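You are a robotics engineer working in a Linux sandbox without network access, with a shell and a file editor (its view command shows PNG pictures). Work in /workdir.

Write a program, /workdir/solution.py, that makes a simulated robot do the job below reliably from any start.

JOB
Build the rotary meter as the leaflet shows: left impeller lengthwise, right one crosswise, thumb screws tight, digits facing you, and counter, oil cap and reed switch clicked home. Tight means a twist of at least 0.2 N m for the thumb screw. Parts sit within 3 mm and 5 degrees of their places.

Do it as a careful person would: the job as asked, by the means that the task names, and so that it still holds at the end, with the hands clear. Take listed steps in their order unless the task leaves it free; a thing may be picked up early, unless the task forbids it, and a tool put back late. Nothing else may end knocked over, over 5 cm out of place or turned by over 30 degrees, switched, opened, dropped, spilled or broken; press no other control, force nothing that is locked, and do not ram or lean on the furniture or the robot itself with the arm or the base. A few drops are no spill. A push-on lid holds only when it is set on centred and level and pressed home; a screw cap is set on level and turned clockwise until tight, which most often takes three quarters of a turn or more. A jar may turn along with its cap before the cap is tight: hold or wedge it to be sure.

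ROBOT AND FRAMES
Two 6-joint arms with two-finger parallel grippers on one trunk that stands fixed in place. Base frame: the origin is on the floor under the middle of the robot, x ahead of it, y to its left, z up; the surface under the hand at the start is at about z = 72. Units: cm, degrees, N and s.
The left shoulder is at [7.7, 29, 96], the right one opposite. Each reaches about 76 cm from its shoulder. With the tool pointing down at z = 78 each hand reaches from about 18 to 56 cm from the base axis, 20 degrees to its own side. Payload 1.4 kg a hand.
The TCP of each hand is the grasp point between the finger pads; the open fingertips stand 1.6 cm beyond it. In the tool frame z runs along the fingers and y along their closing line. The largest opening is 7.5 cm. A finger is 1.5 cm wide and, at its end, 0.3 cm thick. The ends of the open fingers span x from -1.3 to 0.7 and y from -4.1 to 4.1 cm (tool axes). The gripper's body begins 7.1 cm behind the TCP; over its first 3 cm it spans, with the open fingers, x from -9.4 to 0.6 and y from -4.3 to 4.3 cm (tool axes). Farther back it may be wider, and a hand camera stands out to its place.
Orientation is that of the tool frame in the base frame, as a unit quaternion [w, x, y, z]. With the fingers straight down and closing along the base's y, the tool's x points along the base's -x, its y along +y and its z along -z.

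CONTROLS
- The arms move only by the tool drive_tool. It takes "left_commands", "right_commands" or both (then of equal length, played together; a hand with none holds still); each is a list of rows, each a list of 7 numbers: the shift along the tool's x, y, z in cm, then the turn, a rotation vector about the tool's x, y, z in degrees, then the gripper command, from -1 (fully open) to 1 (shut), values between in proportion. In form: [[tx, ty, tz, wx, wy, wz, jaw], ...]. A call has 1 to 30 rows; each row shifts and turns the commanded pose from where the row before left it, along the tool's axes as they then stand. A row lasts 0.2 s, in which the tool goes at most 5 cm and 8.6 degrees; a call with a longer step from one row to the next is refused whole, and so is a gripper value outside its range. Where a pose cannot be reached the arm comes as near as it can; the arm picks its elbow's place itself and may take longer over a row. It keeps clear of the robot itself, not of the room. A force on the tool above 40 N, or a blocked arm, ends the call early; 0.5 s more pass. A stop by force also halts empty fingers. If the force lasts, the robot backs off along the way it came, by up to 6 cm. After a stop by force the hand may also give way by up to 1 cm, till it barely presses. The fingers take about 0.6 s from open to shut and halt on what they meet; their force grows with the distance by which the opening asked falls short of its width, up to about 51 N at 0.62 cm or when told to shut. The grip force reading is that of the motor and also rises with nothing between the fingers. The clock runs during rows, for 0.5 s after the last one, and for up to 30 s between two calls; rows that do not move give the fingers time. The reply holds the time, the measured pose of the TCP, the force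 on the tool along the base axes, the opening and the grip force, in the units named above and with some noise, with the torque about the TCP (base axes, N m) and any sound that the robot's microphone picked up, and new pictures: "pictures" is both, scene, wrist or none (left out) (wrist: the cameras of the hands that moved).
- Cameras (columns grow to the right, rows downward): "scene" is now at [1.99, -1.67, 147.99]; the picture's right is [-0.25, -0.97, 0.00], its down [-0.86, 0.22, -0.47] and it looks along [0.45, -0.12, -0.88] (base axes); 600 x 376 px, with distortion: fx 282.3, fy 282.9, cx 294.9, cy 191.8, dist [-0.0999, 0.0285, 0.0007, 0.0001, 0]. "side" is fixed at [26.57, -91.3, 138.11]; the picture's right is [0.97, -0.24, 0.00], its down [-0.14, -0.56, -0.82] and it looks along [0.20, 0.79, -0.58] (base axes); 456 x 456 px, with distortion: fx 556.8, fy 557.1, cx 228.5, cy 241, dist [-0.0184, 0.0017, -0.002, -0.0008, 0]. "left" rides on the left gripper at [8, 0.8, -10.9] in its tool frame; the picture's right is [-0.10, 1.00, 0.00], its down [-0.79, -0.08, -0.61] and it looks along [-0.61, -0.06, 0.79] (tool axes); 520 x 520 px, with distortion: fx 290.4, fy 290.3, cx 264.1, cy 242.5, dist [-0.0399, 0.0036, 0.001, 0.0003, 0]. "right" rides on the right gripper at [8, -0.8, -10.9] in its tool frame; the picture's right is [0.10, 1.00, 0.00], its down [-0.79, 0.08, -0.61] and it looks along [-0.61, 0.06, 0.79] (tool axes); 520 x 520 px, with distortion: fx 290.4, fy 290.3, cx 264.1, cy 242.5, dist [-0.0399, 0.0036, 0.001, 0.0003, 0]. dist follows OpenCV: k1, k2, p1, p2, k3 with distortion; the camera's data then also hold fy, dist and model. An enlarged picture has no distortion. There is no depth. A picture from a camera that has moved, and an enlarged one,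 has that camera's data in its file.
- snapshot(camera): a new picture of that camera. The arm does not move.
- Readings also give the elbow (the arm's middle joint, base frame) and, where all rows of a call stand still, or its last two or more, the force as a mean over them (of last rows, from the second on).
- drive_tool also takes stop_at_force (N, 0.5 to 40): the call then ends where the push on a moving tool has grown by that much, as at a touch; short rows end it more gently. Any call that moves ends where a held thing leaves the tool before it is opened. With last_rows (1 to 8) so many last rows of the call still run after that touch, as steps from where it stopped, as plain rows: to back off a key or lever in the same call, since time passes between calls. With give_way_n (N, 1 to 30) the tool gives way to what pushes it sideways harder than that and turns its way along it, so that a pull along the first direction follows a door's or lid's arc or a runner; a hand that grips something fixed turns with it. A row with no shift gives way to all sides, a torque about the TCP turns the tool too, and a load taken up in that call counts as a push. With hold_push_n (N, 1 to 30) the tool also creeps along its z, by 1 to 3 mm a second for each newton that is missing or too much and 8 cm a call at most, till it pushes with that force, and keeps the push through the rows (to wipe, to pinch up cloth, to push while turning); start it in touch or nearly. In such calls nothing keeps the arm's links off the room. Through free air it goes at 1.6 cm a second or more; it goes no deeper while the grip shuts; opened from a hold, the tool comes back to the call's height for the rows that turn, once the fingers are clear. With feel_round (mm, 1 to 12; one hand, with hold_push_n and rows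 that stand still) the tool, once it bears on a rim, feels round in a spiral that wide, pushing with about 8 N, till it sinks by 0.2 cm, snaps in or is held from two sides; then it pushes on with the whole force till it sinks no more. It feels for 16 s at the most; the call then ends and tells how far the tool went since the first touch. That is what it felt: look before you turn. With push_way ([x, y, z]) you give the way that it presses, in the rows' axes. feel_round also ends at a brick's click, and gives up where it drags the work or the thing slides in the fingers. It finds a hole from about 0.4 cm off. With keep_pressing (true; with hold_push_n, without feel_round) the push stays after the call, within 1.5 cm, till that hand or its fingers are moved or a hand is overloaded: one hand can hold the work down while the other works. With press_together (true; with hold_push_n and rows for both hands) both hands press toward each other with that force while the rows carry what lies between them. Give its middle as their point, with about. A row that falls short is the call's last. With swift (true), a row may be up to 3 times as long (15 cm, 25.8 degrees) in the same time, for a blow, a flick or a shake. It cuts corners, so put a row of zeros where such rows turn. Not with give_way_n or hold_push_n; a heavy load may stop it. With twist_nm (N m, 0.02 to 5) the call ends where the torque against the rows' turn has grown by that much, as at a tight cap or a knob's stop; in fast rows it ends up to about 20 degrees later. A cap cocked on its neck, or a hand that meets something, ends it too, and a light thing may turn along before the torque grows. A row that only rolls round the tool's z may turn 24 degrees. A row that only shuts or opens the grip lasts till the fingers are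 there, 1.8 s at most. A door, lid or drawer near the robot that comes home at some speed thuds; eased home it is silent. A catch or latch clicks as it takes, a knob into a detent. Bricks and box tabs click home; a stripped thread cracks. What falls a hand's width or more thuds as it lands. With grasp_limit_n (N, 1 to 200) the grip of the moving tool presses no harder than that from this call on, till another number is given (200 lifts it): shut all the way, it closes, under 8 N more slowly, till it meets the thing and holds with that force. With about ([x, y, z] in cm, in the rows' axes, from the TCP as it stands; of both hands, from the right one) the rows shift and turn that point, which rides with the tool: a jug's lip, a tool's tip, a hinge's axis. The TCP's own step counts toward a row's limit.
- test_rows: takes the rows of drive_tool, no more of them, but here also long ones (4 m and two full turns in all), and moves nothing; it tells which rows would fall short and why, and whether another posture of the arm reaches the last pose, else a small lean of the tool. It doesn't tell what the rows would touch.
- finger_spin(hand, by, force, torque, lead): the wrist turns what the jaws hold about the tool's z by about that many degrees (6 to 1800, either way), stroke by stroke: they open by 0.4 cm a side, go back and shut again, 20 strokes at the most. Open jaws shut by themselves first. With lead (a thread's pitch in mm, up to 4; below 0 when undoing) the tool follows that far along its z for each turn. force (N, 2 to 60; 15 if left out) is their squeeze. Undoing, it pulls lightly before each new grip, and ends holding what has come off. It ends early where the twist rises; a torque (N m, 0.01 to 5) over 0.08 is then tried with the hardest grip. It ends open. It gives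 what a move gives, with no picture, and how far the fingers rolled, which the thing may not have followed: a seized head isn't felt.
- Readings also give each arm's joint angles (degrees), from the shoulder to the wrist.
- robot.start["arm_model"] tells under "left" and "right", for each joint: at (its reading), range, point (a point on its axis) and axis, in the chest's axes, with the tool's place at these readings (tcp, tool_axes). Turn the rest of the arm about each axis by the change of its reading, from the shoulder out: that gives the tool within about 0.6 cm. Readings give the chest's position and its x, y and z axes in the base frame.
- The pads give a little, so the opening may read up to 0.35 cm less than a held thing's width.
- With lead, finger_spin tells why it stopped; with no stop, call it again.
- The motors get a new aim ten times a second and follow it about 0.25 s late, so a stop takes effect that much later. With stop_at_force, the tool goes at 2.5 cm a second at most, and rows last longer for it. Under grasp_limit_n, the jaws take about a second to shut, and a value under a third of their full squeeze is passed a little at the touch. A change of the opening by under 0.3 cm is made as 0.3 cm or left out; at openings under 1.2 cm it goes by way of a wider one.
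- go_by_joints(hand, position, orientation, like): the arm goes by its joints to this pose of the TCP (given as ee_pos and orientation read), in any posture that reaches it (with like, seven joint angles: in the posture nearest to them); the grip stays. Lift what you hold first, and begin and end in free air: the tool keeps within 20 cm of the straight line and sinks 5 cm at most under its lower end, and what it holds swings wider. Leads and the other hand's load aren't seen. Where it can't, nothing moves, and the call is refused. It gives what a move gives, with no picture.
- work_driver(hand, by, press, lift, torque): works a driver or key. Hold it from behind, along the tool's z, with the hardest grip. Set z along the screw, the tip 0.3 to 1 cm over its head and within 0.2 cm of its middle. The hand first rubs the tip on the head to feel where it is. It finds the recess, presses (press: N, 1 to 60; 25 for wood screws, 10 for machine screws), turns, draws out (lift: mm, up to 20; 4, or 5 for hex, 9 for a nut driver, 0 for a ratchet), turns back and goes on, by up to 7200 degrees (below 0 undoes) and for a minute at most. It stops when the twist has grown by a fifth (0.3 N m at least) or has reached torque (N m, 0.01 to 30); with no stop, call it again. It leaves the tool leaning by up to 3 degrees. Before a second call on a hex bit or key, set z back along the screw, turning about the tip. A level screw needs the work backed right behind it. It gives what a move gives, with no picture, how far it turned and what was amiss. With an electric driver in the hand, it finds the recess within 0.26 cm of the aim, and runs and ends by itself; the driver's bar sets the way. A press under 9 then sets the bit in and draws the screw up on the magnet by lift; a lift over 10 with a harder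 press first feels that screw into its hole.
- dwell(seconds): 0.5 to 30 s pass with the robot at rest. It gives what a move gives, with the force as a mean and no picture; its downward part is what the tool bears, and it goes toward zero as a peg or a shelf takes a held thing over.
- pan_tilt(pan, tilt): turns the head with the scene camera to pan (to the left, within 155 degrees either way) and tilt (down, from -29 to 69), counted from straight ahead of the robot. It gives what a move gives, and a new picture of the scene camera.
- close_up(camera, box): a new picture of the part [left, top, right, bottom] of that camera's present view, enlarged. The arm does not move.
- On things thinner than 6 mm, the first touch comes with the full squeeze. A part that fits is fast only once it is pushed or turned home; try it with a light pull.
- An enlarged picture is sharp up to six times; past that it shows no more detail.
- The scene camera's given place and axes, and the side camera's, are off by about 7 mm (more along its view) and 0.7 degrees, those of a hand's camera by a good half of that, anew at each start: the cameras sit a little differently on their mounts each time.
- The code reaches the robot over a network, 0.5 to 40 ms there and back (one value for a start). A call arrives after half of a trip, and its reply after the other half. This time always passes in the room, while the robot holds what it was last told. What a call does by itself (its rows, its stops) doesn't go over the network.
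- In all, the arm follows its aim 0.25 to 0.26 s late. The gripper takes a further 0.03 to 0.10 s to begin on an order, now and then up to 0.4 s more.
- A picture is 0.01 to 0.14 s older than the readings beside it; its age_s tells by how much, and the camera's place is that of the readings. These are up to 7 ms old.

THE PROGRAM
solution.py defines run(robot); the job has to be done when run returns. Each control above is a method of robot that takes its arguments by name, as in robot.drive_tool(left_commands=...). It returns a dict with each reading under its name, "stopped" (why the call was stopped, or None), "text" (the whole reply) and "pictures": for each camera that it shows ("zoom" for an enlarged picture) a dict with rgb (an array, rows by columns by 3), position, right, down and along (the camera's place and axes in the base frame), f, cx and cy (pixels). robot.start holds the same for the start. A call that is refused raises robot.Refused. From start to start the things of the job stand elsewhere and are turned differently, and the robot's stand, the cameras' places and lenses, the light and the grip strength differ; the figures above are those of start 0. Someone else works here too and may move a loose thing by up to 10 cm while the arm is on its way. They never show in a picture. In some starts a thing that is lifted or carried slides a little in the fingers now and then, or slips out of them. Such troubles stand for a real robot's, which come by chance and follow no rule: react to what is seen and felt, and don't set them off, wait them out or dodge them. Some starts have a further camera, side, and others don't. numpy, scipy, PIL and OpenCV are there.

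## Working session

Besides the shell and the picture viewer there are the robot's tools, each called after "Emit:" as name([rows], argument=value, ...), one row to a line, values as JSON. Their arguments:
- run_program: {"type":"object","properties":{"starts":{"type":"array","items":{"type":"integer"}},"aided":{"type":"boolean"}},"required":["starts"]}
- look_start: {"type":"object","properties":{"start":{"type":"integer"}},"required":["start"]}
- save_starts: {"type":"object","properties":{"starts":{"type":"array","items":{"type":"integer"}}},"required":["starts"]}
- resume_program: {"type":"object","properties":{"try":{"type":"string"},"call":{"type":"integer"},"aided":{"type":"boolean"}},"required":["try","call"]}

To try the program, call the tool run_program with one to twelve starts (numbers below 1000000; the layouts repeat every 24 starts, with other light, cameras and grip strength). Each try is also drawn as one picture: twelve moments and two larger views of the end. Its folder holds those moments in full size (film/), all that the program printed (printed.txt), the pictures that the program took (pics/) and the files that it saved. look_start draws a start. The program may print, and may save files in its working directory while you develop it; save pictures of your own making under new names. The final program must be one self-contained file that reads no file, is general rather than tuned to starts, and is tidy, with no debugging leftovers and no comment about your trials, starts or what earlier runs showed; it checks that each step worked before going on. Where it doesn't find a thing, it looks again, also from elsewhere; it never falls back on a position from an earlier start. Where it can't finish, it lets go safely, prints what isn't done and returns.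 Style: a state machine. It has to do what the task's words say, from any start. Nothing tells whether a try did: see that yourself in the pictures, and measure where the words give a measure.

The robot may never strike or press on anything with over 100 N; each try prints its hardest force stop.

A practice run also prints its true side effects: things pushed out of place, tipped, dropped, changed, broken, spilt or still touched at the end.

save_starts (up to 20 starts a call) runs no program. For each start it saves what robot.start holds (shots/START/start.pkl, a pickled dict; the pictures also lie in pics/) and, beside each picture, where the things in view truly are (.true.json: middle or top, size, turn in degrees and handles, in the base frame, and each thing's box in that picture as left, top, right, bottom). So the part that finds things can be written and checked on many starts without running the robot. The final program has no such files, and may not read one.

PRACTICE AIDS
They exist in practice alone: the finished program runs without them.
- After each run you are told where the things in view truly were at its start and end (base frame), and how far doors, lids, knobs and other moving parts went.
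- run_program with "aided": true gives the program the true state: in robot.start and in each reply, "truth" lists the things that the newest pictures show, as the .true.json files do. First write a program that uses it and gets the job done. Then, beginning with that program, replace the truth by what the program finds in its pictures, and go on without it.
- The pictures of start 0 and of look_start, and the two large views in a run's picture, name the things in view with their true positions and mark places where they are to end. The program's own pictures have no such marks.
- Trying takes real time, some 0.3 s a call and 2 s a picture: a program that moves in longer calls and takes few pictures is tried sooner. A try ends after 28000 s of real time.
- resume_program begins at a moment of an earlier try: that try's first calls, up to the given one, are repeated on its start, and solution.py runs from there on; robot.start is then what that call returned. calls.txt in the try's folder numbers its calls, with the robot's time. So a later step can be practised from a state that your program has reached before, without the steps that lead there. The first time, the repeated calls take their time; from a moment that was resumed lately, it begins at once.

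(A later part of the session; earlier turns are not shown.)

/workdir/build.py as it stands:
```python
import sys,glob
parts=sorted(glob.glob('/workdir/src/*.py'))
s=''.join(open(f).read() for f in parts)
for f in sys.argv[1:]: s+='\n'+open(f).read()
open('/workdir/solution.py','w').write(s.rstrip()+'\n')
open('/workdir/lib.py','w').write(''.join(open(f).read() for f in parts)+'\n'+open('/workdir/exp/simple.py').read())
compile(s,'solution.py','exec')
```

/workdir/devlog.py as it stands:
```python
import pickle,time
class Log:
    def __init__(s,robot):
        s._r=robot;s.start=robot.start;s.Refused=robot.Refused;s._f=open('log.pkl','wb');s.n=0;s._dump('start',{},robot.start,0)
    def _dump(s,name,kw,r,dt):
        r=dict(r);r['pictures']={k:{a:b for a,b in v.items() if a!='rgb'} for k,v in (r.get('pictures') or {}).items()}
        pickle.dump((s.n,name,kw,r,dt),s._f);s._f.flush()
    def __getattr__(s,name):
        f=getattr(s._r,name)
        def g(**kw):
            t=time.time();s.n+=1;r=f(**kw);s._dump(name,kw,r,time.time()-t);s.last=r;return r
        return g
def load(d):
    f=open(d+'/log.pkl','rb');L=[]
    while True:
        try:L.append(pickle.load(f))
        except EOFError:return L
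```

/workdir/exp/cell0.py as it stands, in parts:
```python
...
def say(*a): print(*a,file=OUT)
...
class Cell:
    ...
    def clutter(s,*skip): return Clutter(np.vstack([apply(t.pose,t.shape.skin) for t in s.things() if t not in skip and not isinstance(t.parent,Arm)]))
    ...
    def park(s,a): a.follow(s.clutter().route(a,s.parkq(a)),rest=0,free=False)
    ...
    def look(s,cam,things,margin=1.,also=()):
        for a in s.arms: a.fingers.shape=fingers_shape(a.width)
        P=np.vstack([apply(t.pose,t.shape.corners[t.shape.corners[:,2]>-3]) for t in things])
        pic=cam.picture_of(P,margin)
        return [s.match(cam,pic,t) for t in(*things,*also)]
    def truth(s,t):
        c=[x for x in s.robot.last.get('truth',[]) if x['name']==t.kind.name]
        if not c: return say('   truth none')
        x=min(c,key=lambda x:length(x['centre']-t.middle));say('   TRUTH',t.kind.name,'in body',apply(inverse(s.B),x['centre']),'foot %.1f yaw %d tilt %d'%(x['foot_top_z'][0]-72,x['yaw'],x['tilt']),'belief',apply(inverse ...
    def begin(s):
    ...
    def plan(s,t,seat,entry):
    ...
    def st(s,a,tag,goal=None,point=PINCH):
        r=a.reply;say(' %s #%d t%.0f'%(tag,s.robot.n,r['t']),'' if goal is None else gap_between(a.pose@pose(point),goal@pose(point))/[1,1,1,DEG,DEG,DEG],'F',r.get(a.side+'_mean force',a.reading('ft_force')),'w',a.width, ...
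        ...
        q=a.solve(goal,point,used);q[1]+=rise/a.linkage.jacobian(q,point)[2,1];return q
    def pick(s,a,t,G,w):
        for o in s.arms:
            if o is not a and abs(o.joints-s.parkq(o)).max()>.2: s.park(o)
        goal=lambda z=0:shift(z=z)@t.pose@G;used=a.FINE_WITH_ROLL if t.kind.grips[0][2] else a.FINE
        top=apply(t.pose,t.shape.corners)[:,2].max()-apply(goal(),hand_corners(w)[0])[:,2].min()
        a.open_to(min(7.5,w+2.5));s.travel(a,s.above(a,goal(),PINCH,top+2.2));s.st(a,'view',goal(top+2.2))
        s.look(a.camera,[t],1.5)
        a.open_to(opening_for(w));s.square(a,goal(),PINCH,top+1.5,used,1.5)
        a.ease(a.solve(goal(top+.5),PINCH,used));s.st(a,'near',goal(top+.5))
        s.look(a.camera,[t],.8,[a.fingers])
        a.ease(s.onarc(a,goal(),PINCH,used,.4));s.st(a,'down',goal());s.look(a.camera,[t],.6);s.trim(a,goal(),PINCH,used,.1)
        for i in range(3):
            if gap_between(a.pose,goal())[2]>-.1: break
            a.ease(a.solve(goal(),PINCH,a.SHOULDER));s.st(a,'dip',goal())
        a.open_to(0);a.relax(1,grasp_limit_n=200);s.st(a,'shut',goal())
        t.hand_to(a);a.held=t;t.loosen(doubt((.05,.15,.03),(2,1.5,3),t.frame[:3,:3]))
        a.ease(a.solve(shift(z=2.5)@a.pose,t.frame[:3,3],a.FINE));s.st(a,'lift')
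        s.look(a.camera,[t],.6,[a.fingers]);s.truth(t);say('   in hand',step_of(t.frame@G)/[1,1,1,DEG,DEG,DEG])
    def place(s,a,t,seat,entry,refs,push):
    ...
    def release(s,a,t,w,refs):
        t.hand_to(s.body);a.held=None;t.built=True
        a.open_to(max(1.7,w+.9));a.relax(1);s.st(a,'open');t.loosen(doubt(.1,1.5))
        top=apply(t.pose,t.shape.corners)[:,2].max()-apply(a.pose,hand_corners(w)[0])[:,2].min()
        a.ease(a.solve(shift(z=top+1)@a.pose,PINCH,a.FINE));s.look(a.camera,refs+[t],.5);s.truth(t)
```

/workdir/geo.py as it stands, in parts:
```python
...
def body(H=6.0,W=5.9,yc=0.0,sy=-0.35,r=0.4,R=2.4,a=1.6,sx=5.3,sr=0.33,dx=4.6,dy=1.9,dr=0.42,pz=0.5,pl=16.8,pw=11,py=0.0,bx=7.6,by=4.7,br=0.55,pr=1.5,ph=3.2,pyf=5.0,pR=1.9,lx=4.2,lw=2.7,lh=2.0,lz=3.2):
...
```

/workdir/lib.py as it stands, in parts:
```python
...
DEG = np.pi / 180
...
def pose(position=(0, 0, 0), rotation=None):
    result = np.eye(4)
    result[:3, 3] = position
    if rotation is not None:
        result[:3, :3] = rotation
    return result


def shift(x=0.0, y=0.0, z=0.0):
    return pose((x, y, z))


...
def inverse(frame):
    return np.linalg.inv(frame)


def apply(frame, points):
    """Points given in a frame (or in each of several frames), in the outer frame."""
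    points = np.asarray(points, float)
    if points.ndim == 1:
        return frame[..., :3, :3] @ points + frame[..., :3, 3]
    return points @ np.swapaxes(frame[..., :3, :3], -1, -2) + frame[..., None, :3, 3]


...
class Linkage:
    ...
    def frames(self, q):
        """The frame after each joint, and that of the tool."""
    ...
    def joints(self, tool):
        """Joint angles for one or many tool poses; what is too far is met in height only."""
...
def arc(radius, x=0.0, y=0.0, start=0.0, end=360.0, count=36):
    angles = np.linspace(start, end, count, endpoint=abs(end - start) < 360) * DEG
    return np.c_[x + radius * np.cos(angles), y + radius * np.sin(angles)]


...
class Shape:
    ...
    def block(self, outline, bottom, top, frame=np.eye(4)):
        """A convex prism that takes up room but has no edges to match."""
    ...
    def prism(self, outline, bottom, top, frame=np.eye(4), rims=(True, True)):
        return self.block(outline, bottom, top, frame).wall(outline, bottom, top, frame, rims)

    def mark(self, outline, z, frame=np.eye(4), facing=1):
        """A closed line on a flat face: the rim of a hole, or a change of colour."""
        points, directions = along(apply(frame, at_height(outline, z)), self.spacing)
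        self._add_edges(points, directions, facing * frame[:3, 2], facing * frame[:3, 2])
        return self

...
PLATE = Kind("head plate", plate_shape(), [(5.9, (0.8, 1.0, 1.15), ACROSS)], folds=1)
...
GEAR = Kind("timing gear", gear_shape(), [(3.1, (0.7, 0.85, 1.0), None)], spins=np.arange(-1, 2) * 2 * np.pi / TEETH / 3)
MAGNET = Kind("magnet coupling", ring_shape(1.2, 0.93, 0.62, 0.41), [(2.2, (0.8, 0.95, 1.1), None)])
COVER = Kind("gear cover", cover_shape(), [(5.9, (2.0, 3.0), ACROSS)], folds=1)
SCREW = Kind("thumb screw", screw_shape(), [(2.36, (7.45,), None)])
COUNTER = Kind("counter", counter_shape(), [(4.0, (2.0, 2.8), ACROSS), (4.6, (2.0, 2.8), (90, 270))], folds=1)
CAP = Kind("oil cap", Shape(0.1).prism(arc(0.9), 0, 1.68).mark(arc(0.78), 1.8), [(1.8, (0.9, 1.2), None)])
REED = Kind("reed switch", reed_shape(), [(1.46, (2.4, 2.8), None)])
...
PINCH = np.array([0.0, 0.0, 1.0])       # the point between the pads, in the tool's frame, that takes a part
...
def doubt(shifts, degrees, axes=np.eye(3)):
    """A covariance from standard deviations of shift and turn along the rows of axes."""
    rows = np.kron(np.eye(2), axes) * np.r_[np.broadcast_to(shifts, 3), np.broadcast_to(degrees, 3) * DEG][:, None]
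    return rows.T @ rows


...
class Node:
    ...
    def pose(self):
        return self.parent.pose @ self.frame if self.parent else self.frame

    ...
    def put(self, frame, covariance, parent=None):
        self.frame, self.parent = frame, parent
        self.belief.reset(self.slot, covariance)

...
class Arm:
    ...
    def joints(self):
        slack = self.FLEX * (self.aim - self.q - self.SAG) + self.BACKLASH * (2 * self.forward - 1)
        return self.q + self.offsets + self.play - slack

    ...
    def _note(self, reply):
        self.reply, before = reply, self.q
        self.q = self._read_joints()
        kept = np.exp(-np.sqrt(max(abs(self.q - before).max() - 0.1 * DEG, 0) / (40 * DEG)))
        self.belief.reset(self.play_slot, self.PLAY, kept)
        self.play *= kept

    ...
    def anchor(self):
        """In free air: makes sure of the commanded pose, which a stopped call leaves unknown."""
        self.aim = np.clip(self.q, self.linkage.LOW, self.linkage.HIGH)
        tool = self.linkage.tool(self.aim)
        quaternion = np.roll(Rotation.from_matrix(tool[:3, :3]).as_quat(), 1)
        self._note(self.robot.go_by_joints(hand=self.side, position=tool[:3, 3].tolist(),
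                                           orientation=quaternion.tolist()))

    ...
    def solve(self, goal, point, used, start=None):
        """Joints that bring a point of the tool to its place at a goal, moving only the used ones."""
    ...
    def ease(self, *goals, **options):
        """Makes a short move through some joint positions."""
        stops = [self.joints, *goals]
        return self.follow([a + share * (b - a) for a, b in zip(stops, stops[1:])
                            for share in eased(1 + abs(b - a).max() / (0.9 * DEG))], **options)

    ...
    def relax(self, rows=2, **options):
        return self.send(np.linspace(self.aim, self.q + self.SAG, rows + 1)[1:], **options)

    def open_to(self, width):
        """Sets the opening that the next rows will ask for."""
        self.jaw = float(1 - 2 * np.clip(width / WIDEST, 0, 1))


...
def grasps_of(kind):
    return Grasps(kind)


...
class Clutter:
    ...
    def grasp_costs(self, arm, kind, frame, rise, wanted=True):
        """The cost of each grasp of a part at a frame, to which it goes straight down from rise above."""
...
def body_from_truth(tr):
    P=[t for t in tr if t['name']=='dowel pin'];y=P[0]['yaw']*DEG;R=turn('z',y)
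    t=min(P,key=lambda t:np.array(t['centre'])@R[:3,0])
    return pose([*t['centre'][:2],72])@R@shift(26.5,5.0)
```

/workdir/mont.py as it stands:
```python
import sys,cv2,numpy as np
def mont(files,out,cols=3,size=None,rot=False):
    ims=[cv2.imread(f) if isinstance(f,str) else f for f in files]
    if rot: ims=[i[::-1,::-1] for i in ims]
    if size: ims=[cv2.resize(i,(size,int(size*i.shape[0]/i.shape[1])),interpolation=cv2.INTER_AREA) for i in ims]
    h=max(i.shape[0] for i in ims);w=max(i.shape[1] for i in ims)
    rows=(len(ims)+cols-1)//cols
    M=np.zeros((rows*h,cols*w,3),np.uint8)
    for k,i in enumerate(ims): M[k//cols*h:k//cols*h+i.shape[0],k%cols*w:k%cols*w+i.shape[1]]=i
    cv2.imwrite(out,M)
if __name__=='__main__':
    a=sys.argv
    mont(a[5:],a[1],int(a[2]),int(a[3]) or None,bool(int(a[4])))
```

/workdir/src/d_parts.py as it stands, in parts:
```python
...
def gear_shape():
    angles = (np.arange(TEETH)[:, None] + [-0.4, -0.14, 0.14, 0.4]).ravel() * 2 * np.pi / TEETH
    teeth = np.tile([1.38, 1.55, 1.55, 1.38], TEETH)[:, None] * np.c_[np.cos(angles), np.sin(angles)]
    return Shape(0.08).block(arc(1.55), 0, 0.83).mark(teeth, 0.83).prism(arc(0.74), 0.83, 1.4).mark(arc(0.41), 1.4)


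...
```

```bash
cd /workdir && python3 - <<'E'
import re
p='src/d_parts.py';s=open(p).read()
s=s.replace("[-0.4, -0.14, 0.14, 0.4]","[-0.38, -0.14, 0.14, 0.38]").replace("[1.38, 1.55, 1.55, 1.38]","[1.49, 1.675, 1.675, 1.49]")
s=s.replace("block(arc(1.55), 0, 0.83).mark(teeth, 0.83).prism(arc(0.74), 0.83, 1.4).mark(arc(0.41), 1.4)","block(arc(1.55), 0, 0.8).mark(teeth, 0.8).prism(arc(0.8), 0.8, 1.4).mark(arc(0.46), 1.4)")
open(p,'w').write(s)
E
sed -n 222,229p runs/013_start0/calls.txt; cat > /tmp/g.py <<'E'
from dev import *
L=load('runs/013_start0');st=L[0][3];print(st.keys());B=body_from_truth(st['truth']);print(B[:3,3])
for t in L[5][3]['truth']: print(t['name'],t['centre'],apply(inverse(B),t['centre']),t['yaw'],t['tilt'])
print(t);print(L[224][3].keys())
E
./py /tmp/g.py
```

```text
222 343.9 s drive_tool
223 345.1 s drive_tool
224 347.0 s drive_tool
225 347.0 s close_up
226 353.9 s drive_tool
227 360.4 s drive_tool
228 364.1 s drive_tool
229 364.1 s close_up
dict_keys(['stopped', 'text', 't', 'left_ee_pos', 'left_orientation', 'left_ft_force', 'left_wrist_torque', 'left_width', 'left_grasp_force', 'left_joint angles', 'left_elbow', 'right_ee_pos', 'right_orientation', 'right_ft_force', 'right_wrist_torque', 'right_width', 'right_grasp_force', 'right_joint angles', 'right_elbow', 'chest position', 'chest axes', 'head pan, tilt', 'truth', 'pictures', 'arm_model'])
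[ 46.5 -10.5  72. ]
impeller [55.5, 15.0, 77.6] [-25.5   9.    5.6] -65.0 0
dowel pin [41.5, 16.0, 74.2] [-26.5  -5.    2.2] -90.0 0
ball bearing [64.5, 17.8, 72.6] [-28.3  18.    0.6] -167.0 0
timing gear [28.4, -3.6, 72.7] [ -6.9 -18.1   0.7] 30.0 0
impeller [55.5, 6.0, 77.6] [-16.5   9.    5.6] -125.0 0
dowel pin [41.5, 10.5, 74.2] [-21.   -5.    2.2] -90.0 0
ball bearing [28.6, 16.5, 72.6] [-27.  -17.9   0.6] 9.0 0
timing gear [34.8, 16.7, 72.7] [-27.2 -11.7   0.7] -134.0 0
head plate [52.8, -30.2, 72.7] [19.7  6.3  0.7] -105.0 0
magnet coupling [56.5, 0.0, 72.6] [-10.5  10.    0.6] -107.0 0
gear cover [38.9, -30.9, 74.4] [20.4 -7.6  2.4] 86.0 0
thumb screw [48.1, 14.8, 76.6] [-25.3   1.6   4.6] -90.0 3
thumb screw [48.4, 1.4, 73.5] [-11.9   1.9   1.5] 74.0 95
oil cap [29.6, -14.9, 72.9] [  4.4 -16.9   0.9] 25.0 0
counter [30.8, -41.9, 73.8] [ 31.4 -15.7   1.8] -8.0 0
reed switch [40.5, 1.7, 74.0] [-12.2  -6.    2. ] -144.0 0
{'name': 'reed switch', 'centre': [40.5, 1.7, 74.0], 'size': [1.5, 1.5, 4.0], 'yaw': -144.0, 'tilt': 0, 'foot_top_z': [72.0, 76.0]}
dict_keys(['stopped', 'text', 't', 'left_ee_pos', 'left_orientation', 'left_ft_force', 'left_wrist_torque', 'left_width', 'left_grasp_force', 'left_joint angles', 'left_elbow', 'right_ee_pos', 'right_orientation', 'right_ft_force', 'right_wrist_torque', 'right_width', 'right_grasp_force', 'right_joint angles', 'right_elbow', "left joints allow a turn about the tool's z of", 'chest position', 'chest axes', 'head pan, tilt', 'truth', 'pictures'])
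```

```bash
cd /workdir && cat > exp/e7.py <<'E'
def run(robot):
    say(list(robot.start.keys()),list((robot.start.get('pictures') or {}).keys()))
    L=load('/workdir/runs/013_start0');st=L[0][3]
    robot.start.setdefault('arm_model',st['arm_model'])
    robot.start['pictures']={k:robot.snapshot(camera=k)['pictures'][k] for k in('scene','left','right')}
    robot.start['truth']=st['truth']
    robot=Log(robot);c=Cell(robot)
    for a in c.arms:a.anchor()
    c.begin()
    for t in c.parts:
        if t.found and (abs(apply(inverse(c.B),t.middle))[:2]<(7,3)).all():
            t.put(inverse(c.B)@t.pose,doubt(.1,1),c.body);t.built=True
    steps=[(GEAR,shift(-1.6,0,7.7),2.7,[10]),(GEAR,shift(1.6,0,7.7),2.7,[10]),(MAGNET,shift(-1.6,0,9.1),1.3,[10]),(COVER,shift(0,0,7.3),3.1,[10]),(SCREW,shift(-5.3,-.4,5.9),5.4,[3]),
      (COUNTER,shift(-1.6,0,11.3),.8,[5,10,15,20,28]),(CAP,shift(2.5,1.3,11.3),.9,[5,10,15,20,28]),(REED,shift(-1.6,.6,13.5),1.4,[5,10,15,20,28])]
    for kind,S,entry,push in steps:
        P=[(c.plan(t,c.body.pose@S,entry),t) for t in c.parts if t.kind is kind and t.found and not t.built]
        if not P: continue
        p,t=min(P,key=lambda p:p[0][0])
        if len(p)==1: say('NOPLAN',kind.name);continue
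        _,a,G,w,spin=p;refs=[c.body]+[o for o in c.parts if o.built and o.kind in(PLATE,COVER,COUNTER)]
        refs=refs[-2:]
        c.pick(a,t,G,w);c.place(a,t,lambda:c.body.pose@S@spin,entry,refs,push)
        if kind is SCREW:
            c.release(a,t,w,refs)
            cl=c.clutter(t);Gs=grasps_of(SCREW);best=(np.inf,)
            for b in c.arms:
                A=cl.grasp_costs(b,SCREW,t.pose,2,abs(Gs.frames[...,2,2]+1)<1e-3);i,j=np.unravel_index(A.argmin(),A.shape)
                if A[i,j]<best[0]:best=(A[i,j],b,Gs.frames[i,j])
            _,a,G=best;say('spin with',a.side,a.linkage.joints(t.pose@G)/DEG)
            c.pick(a,t,G,w,False)
            for k in range(5):
                r=robot.finger_spin(hand=a.side,by=720,force=15,torque=.3,lead=1.0);a._note(r);say(r['text']);c.look(a.camera,refs,.5,[t]);c.truth(t)
            a.aim=a.q;a.open_to(3.4);a.anchor();a.ease(a.solve(shift(z=3)@a.pose,PINCH,a.FINE))
        else: c.release(a,t,w,refs)
    c.park(a)
E
python3 - <<'E'
p='/workdir/exp/cell0.py';s=open(p).read()
s=s.replace("def pick(s,a,t,G,w):","def pick(s,a,t,G,w,lift=True):").replace("        a.open_to(0);a.relax(1,grasp","        if not lift: return\n        a.open_to(0);a.relax(1,grasp")
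open(p,'w').write(s)
E
python3 build.py devlog.py exp/simple.py exp/cell0.py exp/e7.py
```

```text
(no output)
```

Emit:
resume_program(try="013_start0", call=227, aided=true)

```text
start 0: the program ran to its end; ended at 910 s after 371 calls; force stops 0; side effects: none; picture: runs/014_start0/film.png
truly, at the start (base frame, cm): impeller middle [55.5, 15.0, 77.6], turned -65.0 degrees; dowel pin middle [41.5, 16.0, 74.2], turned -90.0 degrees; ball bearing middle [64.5, 17.8, 72.6], turned -167.0 degrees; timing gear middle [28.4, -3.6, 72.7], turned 30.0 degrees; impeller middle [55.5, 6.0, 77.6], turned -125.0 degrees; dowel pin middle [41.5, 10.5, 74.2], turned -90.0 degrees; ball bearing middle [28.6, 16.5, 72.6], turned 9.0 degrees; timing gear middle [34.8, 16.7, 72.7], turned -134.0 degrees; head plate middle [52.8, -30.2, 72.7], turned -105.0 degrees; magnet coupling middle [56.5, 0.0, 72.6], turned -107.0 degrees; gear cover middle [38.9, -30.9, 74.4], turned 86.0 degrees; thumb screw middle [48.1, 14.8, 76.6], turned -90.0 degrees; thumb screw middle [48.4, 1.4, 73.5], turned 74.0 degrees; oil cap middle [29.6, -14.9, 72.9], turned 25.0 degrees; counter middle [30.8, -41.9, 73.8], turned -8.0 degrees; reed switch middle [40.5, 1.7, 74.0], turned -144.0 degrees
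truly, at the end (base frame, cm): impeller middle [46.5, -8.9, 77.7], turned -92.0 degrees; dowel pin middle [48.3, -15.1, 78.5], turned -101.0 degrees; ball bearing middle [46.5, -12.1, 79.2], turned 132.0 degrees; timing gear middle [46.5, -8.9, 80.4], turned -152.0 degrees; impeller middle [46.5, -12.1, 77.7], turned 180.0 degrees; dowel pin middle [48.3, -5.9, 78.5], turned -146.0 degrees; ball bearing middle [46.5, -8.9, 79.2], turned 30.0 degrees; timing gear middle [46.5, -12.1, 80.4], turned -111.0 degrees; head plate middle [46.6, -10.5, 78.6], turned -90.0 degrees; magnet coupling middle [46.5, -8.9, 81.7], turned -84.0 degrees; gear cover middle [46.5, -10.4, 81.7], turned -90.0 degrees; thumb screw middle [61.5, -18.9, 72.8], turned 83.0 degrees; thumb screw middle [48.4, 1.4, 73.5], turned 74.0 degrees; oil cap middle [47.8, -12.9, 84.2], turned -68.0 degrees; counter middle [46.5, -8.8, 85.1], turned -90.0 degrees; reed switch middle [47.1, -8.8, 87.7], turned -149.0 degrees
```

```bash
cd /workdir; head -1 runs/014_start0/out.txt | cut -c400-; cat runs/014_start0/out.txt | sed 1d | awk '/PLAN thumb/{exit} 1' | grep -v "^   #.*[^J]$\|arc\|view\|near\|down\|lift\|hover\|low\|dip\|relax\|open" | cut -c1-150 | sed 's/belief/b/;s/in body//' 
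```

```text
 'head pan, tilt', 'truth', 'pictures', 'arm_model'] []
PLAN timing gear cost 0.81 right pitch 0 h [0.   0.   0.85] [ 55.62  41.13 108.25  30.63   0.   -54.38] [21.83 46.97 76.38 56.65 -0.01 92.15]
PLAN timing gear cost 1.25 right pitch 22 h [0. 0. 1.] [58.46 65.05 60.45 32.01 -0.94  2.28] [ 26.02  37.03  93.87  28.32   8.82 -22.04]
 shut #33 t425 [ 0.02  0.05  0.15 -0.08 -0.76  1.31] F [-0.3, -0.5, 0.4] w 2.92  
   TRUTH timing gear  [ -7.1 -18.    3.2] foot 2.4 yaw 31 tilt 1 b [ -7.5  -18.17   3.22] yaw 31.9
   in hand [ 0.01  0.02 -0.14  0.46  0.26 -1.45]
   TRUTH timing gear  [-1.8  0.3 11.9] foot 11.2 yaw -151 tilt 1 b [-1.72  0.22 11.96] yaw -149.8
 DIP #44 t443 [ 0.13  0.09  1.03  0.53 -0.46 -0.16] F [-2.93, -1.39, 0.78] w 2.92  
 in #45 t446 [ 0.1   0.11  0.01  0.35 -0.46  0.08] F [0.35, 0.49, 4.77] w 2.92  
   TRUTH timing gear  [-1.6  0.   8.4] foot 7.7 yaw -151 tilt 2 b [-1.49 -0.09  8.39] yaw -150.1
 press 10 #46 t448 [ 0.07  0.06  0.03  0.32 -0.34 -0.02] F [1.15, 0.32, 13.29] w 2.92  
   TRUTH timing gear  [-1.6  0.   8.4] foot 7.7 yaw -151 tilt 2 b [-1.54 -0.06  8.37] yaw -150.0
   TRUTH timing gear  [-1.6  0.   8.4] foot 7.7 yaw -151 tilt 0 b [-1.51 -0.1   8.32] yaw -149.7
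PLAN timing gear cost 1.28 right pitch 22 h [0. 0. 1.] [58.46 65.05 60.45 32.01 -0.94  2.28] [ 20.61  38.39  90.72  38.89  19.17 -57.11]
 shut #64 t474 [-0.04 -0.09 -0.01 -0.13  0.2   1.14] F [-1.5, -1.6, 0.6] w 2.91  
   TRUTH timing gear  [-26.8 -12.    2.4] foot 1.7 yaw -134 tilt 1 b [-27.02 -11.92   2.5 ] yaw -132.7
   in hand [-0.05 -0.01 -0.09 -0.49 -0.07 -0.84]
   TRUTH timing gear  [ 1.6  0.2 11.2] foot 10.5 yaw -112 tilt 1 b [ 1.57  0.08 11.2 ] yaw -110.3
 DIP #76 t490 [ 0.13  0.08  0.95  1.42 -0.44  0.42] F [-3.43, -1.1, 0.75] w 2.91  
 in #77 t492 [ 0.02  0.07  0.08 -0.01 -0.27  0.03] F [0.42, 0.77, 5.36] w 2.91  
   TRUTH timing gear  [1.6 0.  8.4] foot 7.7 yaw -111 tilt 1 b [ 1.67 -0.02  8.32] yaw -110.0
 press 10 #78 t494 [-0.01 -0.1   0.07 -0.1  -0.14 -0.09] F [0.46, 0.13, 12.67] w 2.92  
   TRUTH timing gear  [1.6 0.  8.4] foot 7.7 yaw -111 tilt 1 b [1.51 0.01 8.33] yaw -109.9
   TRUTH timing gear  [1.6 0.  8.4] foot 7.7 yaw -111 tilt 0 b [ 1.49 -0.04  8.29] yaw -109.9
PLAN magnet coupling cost 2.34 left pitch 30 h [0.  0.  1.1] [-26.96  78.58  33.72  47.36 -22.54  45.95] [-43.51  53.    64.1   33.06  -3.41   5.89]
 shut #90 t515 [ 0.09 -0.02  0.08  0.3   0.01  3.2 ] F [-0.3, 0.6, -0.1] w 2.08  
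   TRUTH magnet coupling  [-10.8   9.3   2.2] foot 1.5 yaw -107 tilt 1 b [-10.65   9.19   2.17] yaw -104.0
   in hand [-0.18 -0.04 -0.   -1.73  0.1  -2.71]
   TRUTH magnet coupling  [-1.6  0.2 12. ] foot 11.4 yaw -83 tilt 1 b [-1.4   0.19 12.03] yaw -80.6
 DIP #100 t527 [-0.1   0.09  0.26 -0.06  0.16  0.45] F [-4.3, 3.47, 2.05] w 2.08  
   TRUTH magnet coupling  [-1.6  0.1 10.7] foot 10.1 yaw -83 tilt 1 b [-1.49  0.11 10.7 ] yaw -80.7
 BLOCKED #101 t527 [-0.11  0.11  0.3  -0.14  0.07  0.74] F [-4.3, 3.47, 2.05] w 2.08  
   TRUTH magnet coupling  [-1.7  0.  11.4] foot 10.8 yaw -83 tilt 0 b [-1.5   0.02 11.38] yaw -81.0
 DIP #109 t535 [-0.14  0.08  0.56 -0.26 -0.09  0.83] F [-2.73, 2.24, 1.03] w 2.08  
 in #110 t537 [-0.1   0.15 -0.16 -0.34 -0.31  0.8 ] F [-1.56, 1.42, 1.54] w 2.08  
   TRUTH magnet coupling  [-1.6  0.1  9.8] foot 9.2 yaw -83 tilt 1 b [-1.45  0.1   9.86] yaw -80.8
 press 10 #111 t539 [-0.15  0.22 -0.19 -0.28 -0.1   0.91] F [0.53, -0.24, 11.75] w 2.08  
   TRUTH magnet coupling  [-1.6  0.   9.7] foot 9.1 yaw -83 tilt 1 b [-1.38  0.15  9.89] yaw -80.9
   TRUTH magnet coupling  [-1.6  0.   9.7] foot 9.1 yaw -83 tilt 0 b [-1.48  0.07  9.66] yaw -80.4
PLAN gear cover cost 0.34 right pitch 8 h [0. 0. 2.] [ -5.14  32.36 119.82  27.67  -7.5   88.85] [ 27.92  46.45  74.54  55.44   6.58 -61.35]
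   square [ 1.02 -1.7   0.  ]
 shut #126 t564 [ 0.03 -0.05 -0.03  0.63 -0.21 -0.21] F [-0.6, 0.1, 0.6] w 5.88  
   TRUTH gear cover  [20.4 -7.8  4.4] foot 1.9 yaw 86 tilt 0 b [20.56 -7.95  4.37] yaw 86.2
   in hand [-0.   -0.    0.08 -0.17  0.56  0.03]
   TRUTH gear cover  [ 0.   0.  12.4] foot 9.9 yaw -90 tilt 1 b [ 0.07 -0.11 12.3 ] yaw -90.1
 DIP #141 t587 [ 0.17 -0.15  1.09 -0.1  -0.26  0.01] F [-2.62, -1.66, -3.37] w 5.88  
 in #142 t589 [ 0.15  0.1  -0.91 -0.07 -0.    0.2 ] F [0.34, 1.27, 5.11] w 5.88  
   TRUTH gear cover  [ 0.  -0.1 10.7] foot 8.3 yaw -90 tilt 0 b [ 0.1  -0.15 10.66] yaw -90.2
 shake #143 t594 [ 0.08 -0.07 -0.87 -0.29  0.22 -0.  ] F [-1.56, -0.46, 8.12] w 5.88  
   TRUTH gear cover  [ 0.  -0.1 10.7] foot 8.2 yaw -90 tilt 0 b [-0.05 -0.09 10.62] yaw -90.0
 press 10 #144 t596 [ 0.09 -0.22 -0.87 -0.39  0.27 -0.04] F [-0.54, -0.25, 12.61] w 5.88  
   TRUTH gear cover  [-0.1  0.  10.7] foot 8.2 yaw -90 tilt 0 b [-0.2  -0.1  10.62] yaw -90.0
   TRUTH gear cover  [-0.2  0.1  9.7] foot 7.3 yaw -90 tilt 0 b [ 0.16 -0.06 10.37] yaw -89.9
```

```bash
cd /workdir && cat runs/014_start0/out.txt | awk '/PLAN thumb/{f=1} /PLAN counter/{exit} f' | grep -v "arc\|view\|near\|down\|lift\|hover\|^left_\|^right_\|chest\|head pan" | cut -c1-200 | sed 's/belief/b/;s/in body//' | head -90
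```

```text
PLAN thumb screw cost 0.45 left pitch 30 h [0.   0.   7.45] [-16.28  33.23 104.83  16.29 -16.12  30.03] [-42.59  43.81  73.25  33.5    5.97 -10.47]
   #151 left thumb screw m0.56 n304 s2.1 [-0.4   0.49  0.12  2.28  1.52 -0.18] 
   square [ 1.72  1.22 -0.15]
   #154 left thumb screw m0.54 n310 s2.2 [-0.08 -0.17  0.06 -0.01 -0.06  0.32] 
   #154 left fingers m0.82 n89 s1.3 [ 0.02 -0.01  0.01 -0.08  0.06 -0.01] 
   #156 left thumb screw m0.54 n312 s0.6 [-0.02 -0.02 -0.01 -0.06 -0.09  0.35] 
 dip #157 t620 [-0.03 -0.05  0.09 -0.07 -0.4   0.93] F [-1.0, 1.5, -0.8] w 3.58  
 shut #158 t620 [-0.06 -0.09  0.09 -0.03 -0.34  0.87] F [-0.6, -0.2, 0.0] w 2.26  
   #160 left thumb screw m0.58 n311 s0.7 [ 0.08 -0.01  0.   -0.79  0.3   0.64] 
   #160 left fingers m0.76 n110 s0.7 [-0.    0.01  0.   -0.07  0.09  0.02] 
   TRUTH thumb screw  [-25.3   1.7   7.5] foot 3.3 yaw -90 tilt 2 b [-25.69   1.21   7.34] yaw -88.3
   in hand [-0.05  0.05 -0.08 -0.3  -0.64 -1.57]
   #162 left head plate m0.68 n187 s2.9 [ 0.12  0.44  0.08  0.3  -0.07  0.16] 
   #162 left gear cover m0.62 n421 s8.0 [ 0.15  0.21 -0.55 -1.   -1.54  0.11] REJ
   #162 left thumb screw m0.77 n112 s0.4 [-0.01  0.02  0.01  0.11  0.02  0.25] 
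   square [-0.92  0.43 -0.7 ]
 low #164 t631 [ 0.2  -0.05  0.39 -0.15 -0.   -0.09] F [-4.2, 4.1, -2.7] w 2.26  
   #165 left thumb screw m0.55 n300 s0.8 [-0.01  0.02  0.    0.02 -0.09  1.27] 
   #166 left head plate m0.71 n195 s2.6 [-0.22 -0.14 -0.07 -0.1   0.24 -0.17] 
   #166 left gear cover m0.79 n415 s11.1 [ 0.33  0.15 -0.71 -1.47 -2.49 -0.25] REJ
   #168 left head plate m0.76 n195 s1.0 [ 0.04 -0.07  0.01 -0.11 -0.06 -0.06] 
   #168 left gear cover m0.79 n413 s11.1 [ 0.33  0.15 -0.69 -1.42 -2.58 -0.24] REJ
   #170 left head plate m0.73 n195 s0.8 [ 0.03 -0.03 -0.03 -0.07  0.02 -0.03] 
   #170 left gear cover m0.79 n414 s11.3 [ 0.34  0.16 -0.68 -1.41 -2.58 -0.22] REJ
   TRUTH thumb screw  [-5.1  0.  15.6] foot 11.4 yaw -72 tilt 1 b [-5.29 -0.42 15.76] yaw -68.6
 DIP #171 t636 [ 0.02  0.01 -0.27 -0.03  0.34 -1.37] F [-6.33, 6.11, 2.43] w 2.26  
   #172 left head plate m0.73 n195 s0.8 [-0.05  0.02 -0.01 -0.01  0.07 -0.06] 
   #172 left gear cover m0.80 n414 s10.8 [ 0.3   0.19 -0.64 -1.34 -2.56 -0.22] REJ
   #172 left thumb screw m0.58 n149 s1.3 [ 0.01  0.01 -0.02 -0.02 -0.13  0.16] 
   TRUTH thumb screw  [-5.1  0.  15.4] foot 11.3 yaw -72 tilt 1 b [-5.29 -0.43 15.69] yaw -68.4
 BLOCKED #172 t636 [-0.    0.01 -0.29 -0.    0.45 -1.56] F [-6.33, 6.11, 2.43] w 2.26  
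 low #173 t638 [-0.21  0.21  0.21  0.37  0.82 -1.55] F [1.1, -0.4, -1.3] w 2.26  
   #174 left thumb screw m0.55 n304 s1.0 [-0.01  0.01  0.02  0.12  0.1   0.39] 
   #175 left head plate m0.74 n195 s0.5 [ 0.02 -0.03  0.02 -0.06 -0.05 -0.03] 
   #175 left gear cover m0.79 n418 s10.9 [ 0.31  0.17 -0.66 -1.37 -2.57 -0.21] REJ
   #177 left head plate m0.74 n195 s0.7 [-0.02 -0.03 -0.01 -0.03  0.02 -0.06] 
   #177 left gear cover m0.79 n416 s10.9 [ 0.32  0.17 -0.67 -1.35 -2.58 -0.21] REJ
   TRUTH thumb screw  [-5.1  0.  15.5] foot 11.3 yaw -72 tilt 1 b [-5.23 -0.4  15.67] yaw -68.1
 DIP #178 t642 [-0.24  0.28 -0.29  0.24  0.69 -1.91] F [-6.13, 5.81, 1.9] w 2.26  
   #179 left head plate m0.75 n194 s0.6 [-0.03 -0.01  0.02 -0.03  0.04 -0.05] 
   #179 left gear cover m0.79 n419 s10.8 [ 0.3   0.18 -0.64 -1.32 -2.57 -0.21] REJ
   #179 left thumb screw m0.65 n140 s0.9 [-0.   -0.   -0.01 -0.05 -0.06  0.1 ] 
   TRUTH thumb screw  [-4.9  0.2 15.4] foot 11.3 yaw -72 tilt 1 b [-5.06 -0.2  15.68] yaw -68.0
 BLOCKED #179 t642 [-0.25  0.26 -0.28  0.23  0.72 -2.04] F [-6.13, 5.81, 1.9] w 2.26  
 low #180 t644 [-0.2   0.16  0.09  0.2   0.7  -2.08] F [-1.8, 2.8, -2.0] w 2.26  
   #181 left thumb screw m0.56 n306 s1.1 [-0.02  0.02  0.02  0.13  0.15 -0.02] 
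   #182 left head plate m0.73 n195 s1.1 [ 0.05  0.03 -0.02 -0.01 -0.05  0.02] 
   #182 left gear cover m0.79 n418 s11.1 [ 0.32  0.17 -0.67 -1.37 -2.6  -0.2 ] REJ
   #184 left head plate m0.73 n195 s0.8 [ 0.04  0.01  0.01 -0.06 -0.04  0.02] 
   #184 left gear cover m0.79 n415 s11.1 [ 0.32  0.17 -0.66 -1.4  -2.56 -0.19] REJ
   TRUTH thumb screw  [-5.1  0.  15.6] foot 11.4 yaw -72 tilt 2 b [-5.25 -0.41 15.83] yaw -68.0
 DIP #185 t648 [-0.18  0.27 -0.27  0.17  0.57 -1.97] F [-4.24, 4.01, 2.37] w 2.26  
   #186 left head plate m0.74 n194 s1.2 [-0.08 -0.03  0.   -0.03  0.09 -0.07] 
   #186 left gear cover m0.79 n418 s10.9 [ 0.31  0.18 -0.65 -1.37 -2.55 -0.21] REJ
   #186 left thumb screw m0.65 n142 s0.9 [-0.01  0.01 -0.01 -0.04 -0.06  0.09] 
   TRUTH thumb screw  [-4.9  0.2 15.4] foot 11.3 yaw -71 tilt 1 b [-5.07 -0.22 15.68] yaw -67.9
 BLOCKED #186 t648 [-0.23  0.24 -0.28  0.16  0.63 -2.12] F [-4.24, 4.01, 2.37] w 2.26  
 low #187 t649 [-0.11  0.18  0.04  0.14  0.58 -2.08] F [1.6, 0.7, -0.9] w 2.26  
   #188 left thumb screw m0.55 n306 s1.4 [-0.02  0.01  0.02  0.15  0.2  -0.15] 
   #189 left head plate m0.74 n195 s1.0 [-0.05 -0.03 -0.01 -0.04  0.07 -0.07] 
   #189 left gear cover m0.78 n417 s10.9 [ 0.31  0.17 -0.66 -1.38 -2.57 -0.22] REJ
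   #192 left head plate m0.73 n195 s0.4 [ 0.02 -0.02  0.02 -0.06  0.   -0.03] 
   #192 left gear cover m0.79 n416 s11.0 [ 0.32  0.17 -0.66 -1.38 -2.57 -0.22] REJ
   TRUTH thumb screw  [-5.   0.  15.7] foot 11.5 yaw -71 tilt 2 b [-5.21 -0.36 15.91] yaw -68.0
 DIP #193 t655 [-0.23  0.33 -0.28  0.17  0.62 -1.9 ] F [-4.41, 5.1, 1.7] w 2.26  
   #194 left head plate m0.71 n194 s1.2 [-0.07 -0.03  0.01 -0.04  0.08 -0.09] 
   #194 left gear cover m0.79 n419 s10.8 [ 0.31  0.18 -0.64 -1.35 -2.57 -0.21] REJ
   #194 left thumb screw m0.65 n138 s1.2 [-0.   -0.   -0.01 -0.08 -0.06  0.03] 
   TRUTH thumb screw  [-4.8  0.2 15.4] foot 11.3 yaw -71 tilt 1 b [-5.02 -0.17 15.68] yaw -68.0
 BLOCKED #194 t655 [-0.28  0.29 -0.28  0.14  0.67 -1.99] F [-4.41, 5.1, 1.7] w 2.26  
 in #195 t660 [-4.81  3.46 -4.95  7.43  9.28 -0.66] F [2.37, -1.44, 9.07] w 2.26  
   TRUTH thumb screw  [-3.5  2.1 15. ] foot 10.6 yaw -72 tilt 28 b [-2.4   3.77 14.86] yaw -69.9
 shake #196 t665 [-4.7   3.53 -4.88  7.37  9.22 -0.5 ] F [-0.65, 1.14, 7.0] w 2.26  
   TRUTH thumb screw  [-3.6  2.1 15. ] foot 10.6 yaw -72 tilt 28 b [-2.33  3.66 14.8 ] yaw -70.0
 press 3 #197 t667 [-4.63  3.56 -4.83  7.37  9.11 -0.53] F [-0.9, 1.11, 5.35] w 2.26  
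   TRUTH thumb screw  [-3.6  2.1 15. ] foot 10.6 yaw -72 tilt 29 b [-2.29  3.61 14.74] yaw -70.0
 relax #198 t668 [-4.61  3.43 -4.7   7.14  8.97 -0.74] F [-3.8, 2.5, -0.9] w 2.26  
 open #199 t669  F [-0.8, 1.9, -1.8] w 3.27  
   #201 left head plate m0.00 n0 s0.0 [ 0. -0.  0.  0.  0. -0.] REJ
   #201 left gear cover m0.67 n321 s6.5 [ 0.23  0.21 -0.55 -0.69 -1.65  0.56] 
   #201 left thumb screw m0.24 n329 s3.0 [-0.05 -0.17  0.3   2.7  -0.16  0.55] REJ
   TRUTH thumb screw  [-11.9   1.9   1.5] foot -0.2 yaw 74 tilt 95 b [-2.28  3.53 14.82] yaw -70.0
spin with right [  35.85   44.33   61.75   70.82  -11.12 -104.45]
   #205 right thumb screw m0.12 n285 s1.4 [ 0.14 -0.12  0.04  1.27  0.56  0.36] REJ
   #207 right thumb screw m0.14 n285 s2.4 [ 0.08 -0.13  0.01  1.8   2.86 -0.25] REJ
   #207 right fingers m0.88 n74 s0.5 [ 0.01 -0.01  0.01 -0.01 -0.02  0.06] 
   #209 right thumb screw m0.14 n293 s3.6 [ 0.34  0.29 -0.02 -2.52  2.48 -1.24] REJ
 dip #210 t695 [-0.05 -0.04  0.23  1.2   0.67 -0.59] F [1.8, 0.6, 0.1] w 3.58  
t: 698.7
fingers rolled: 0.0
```

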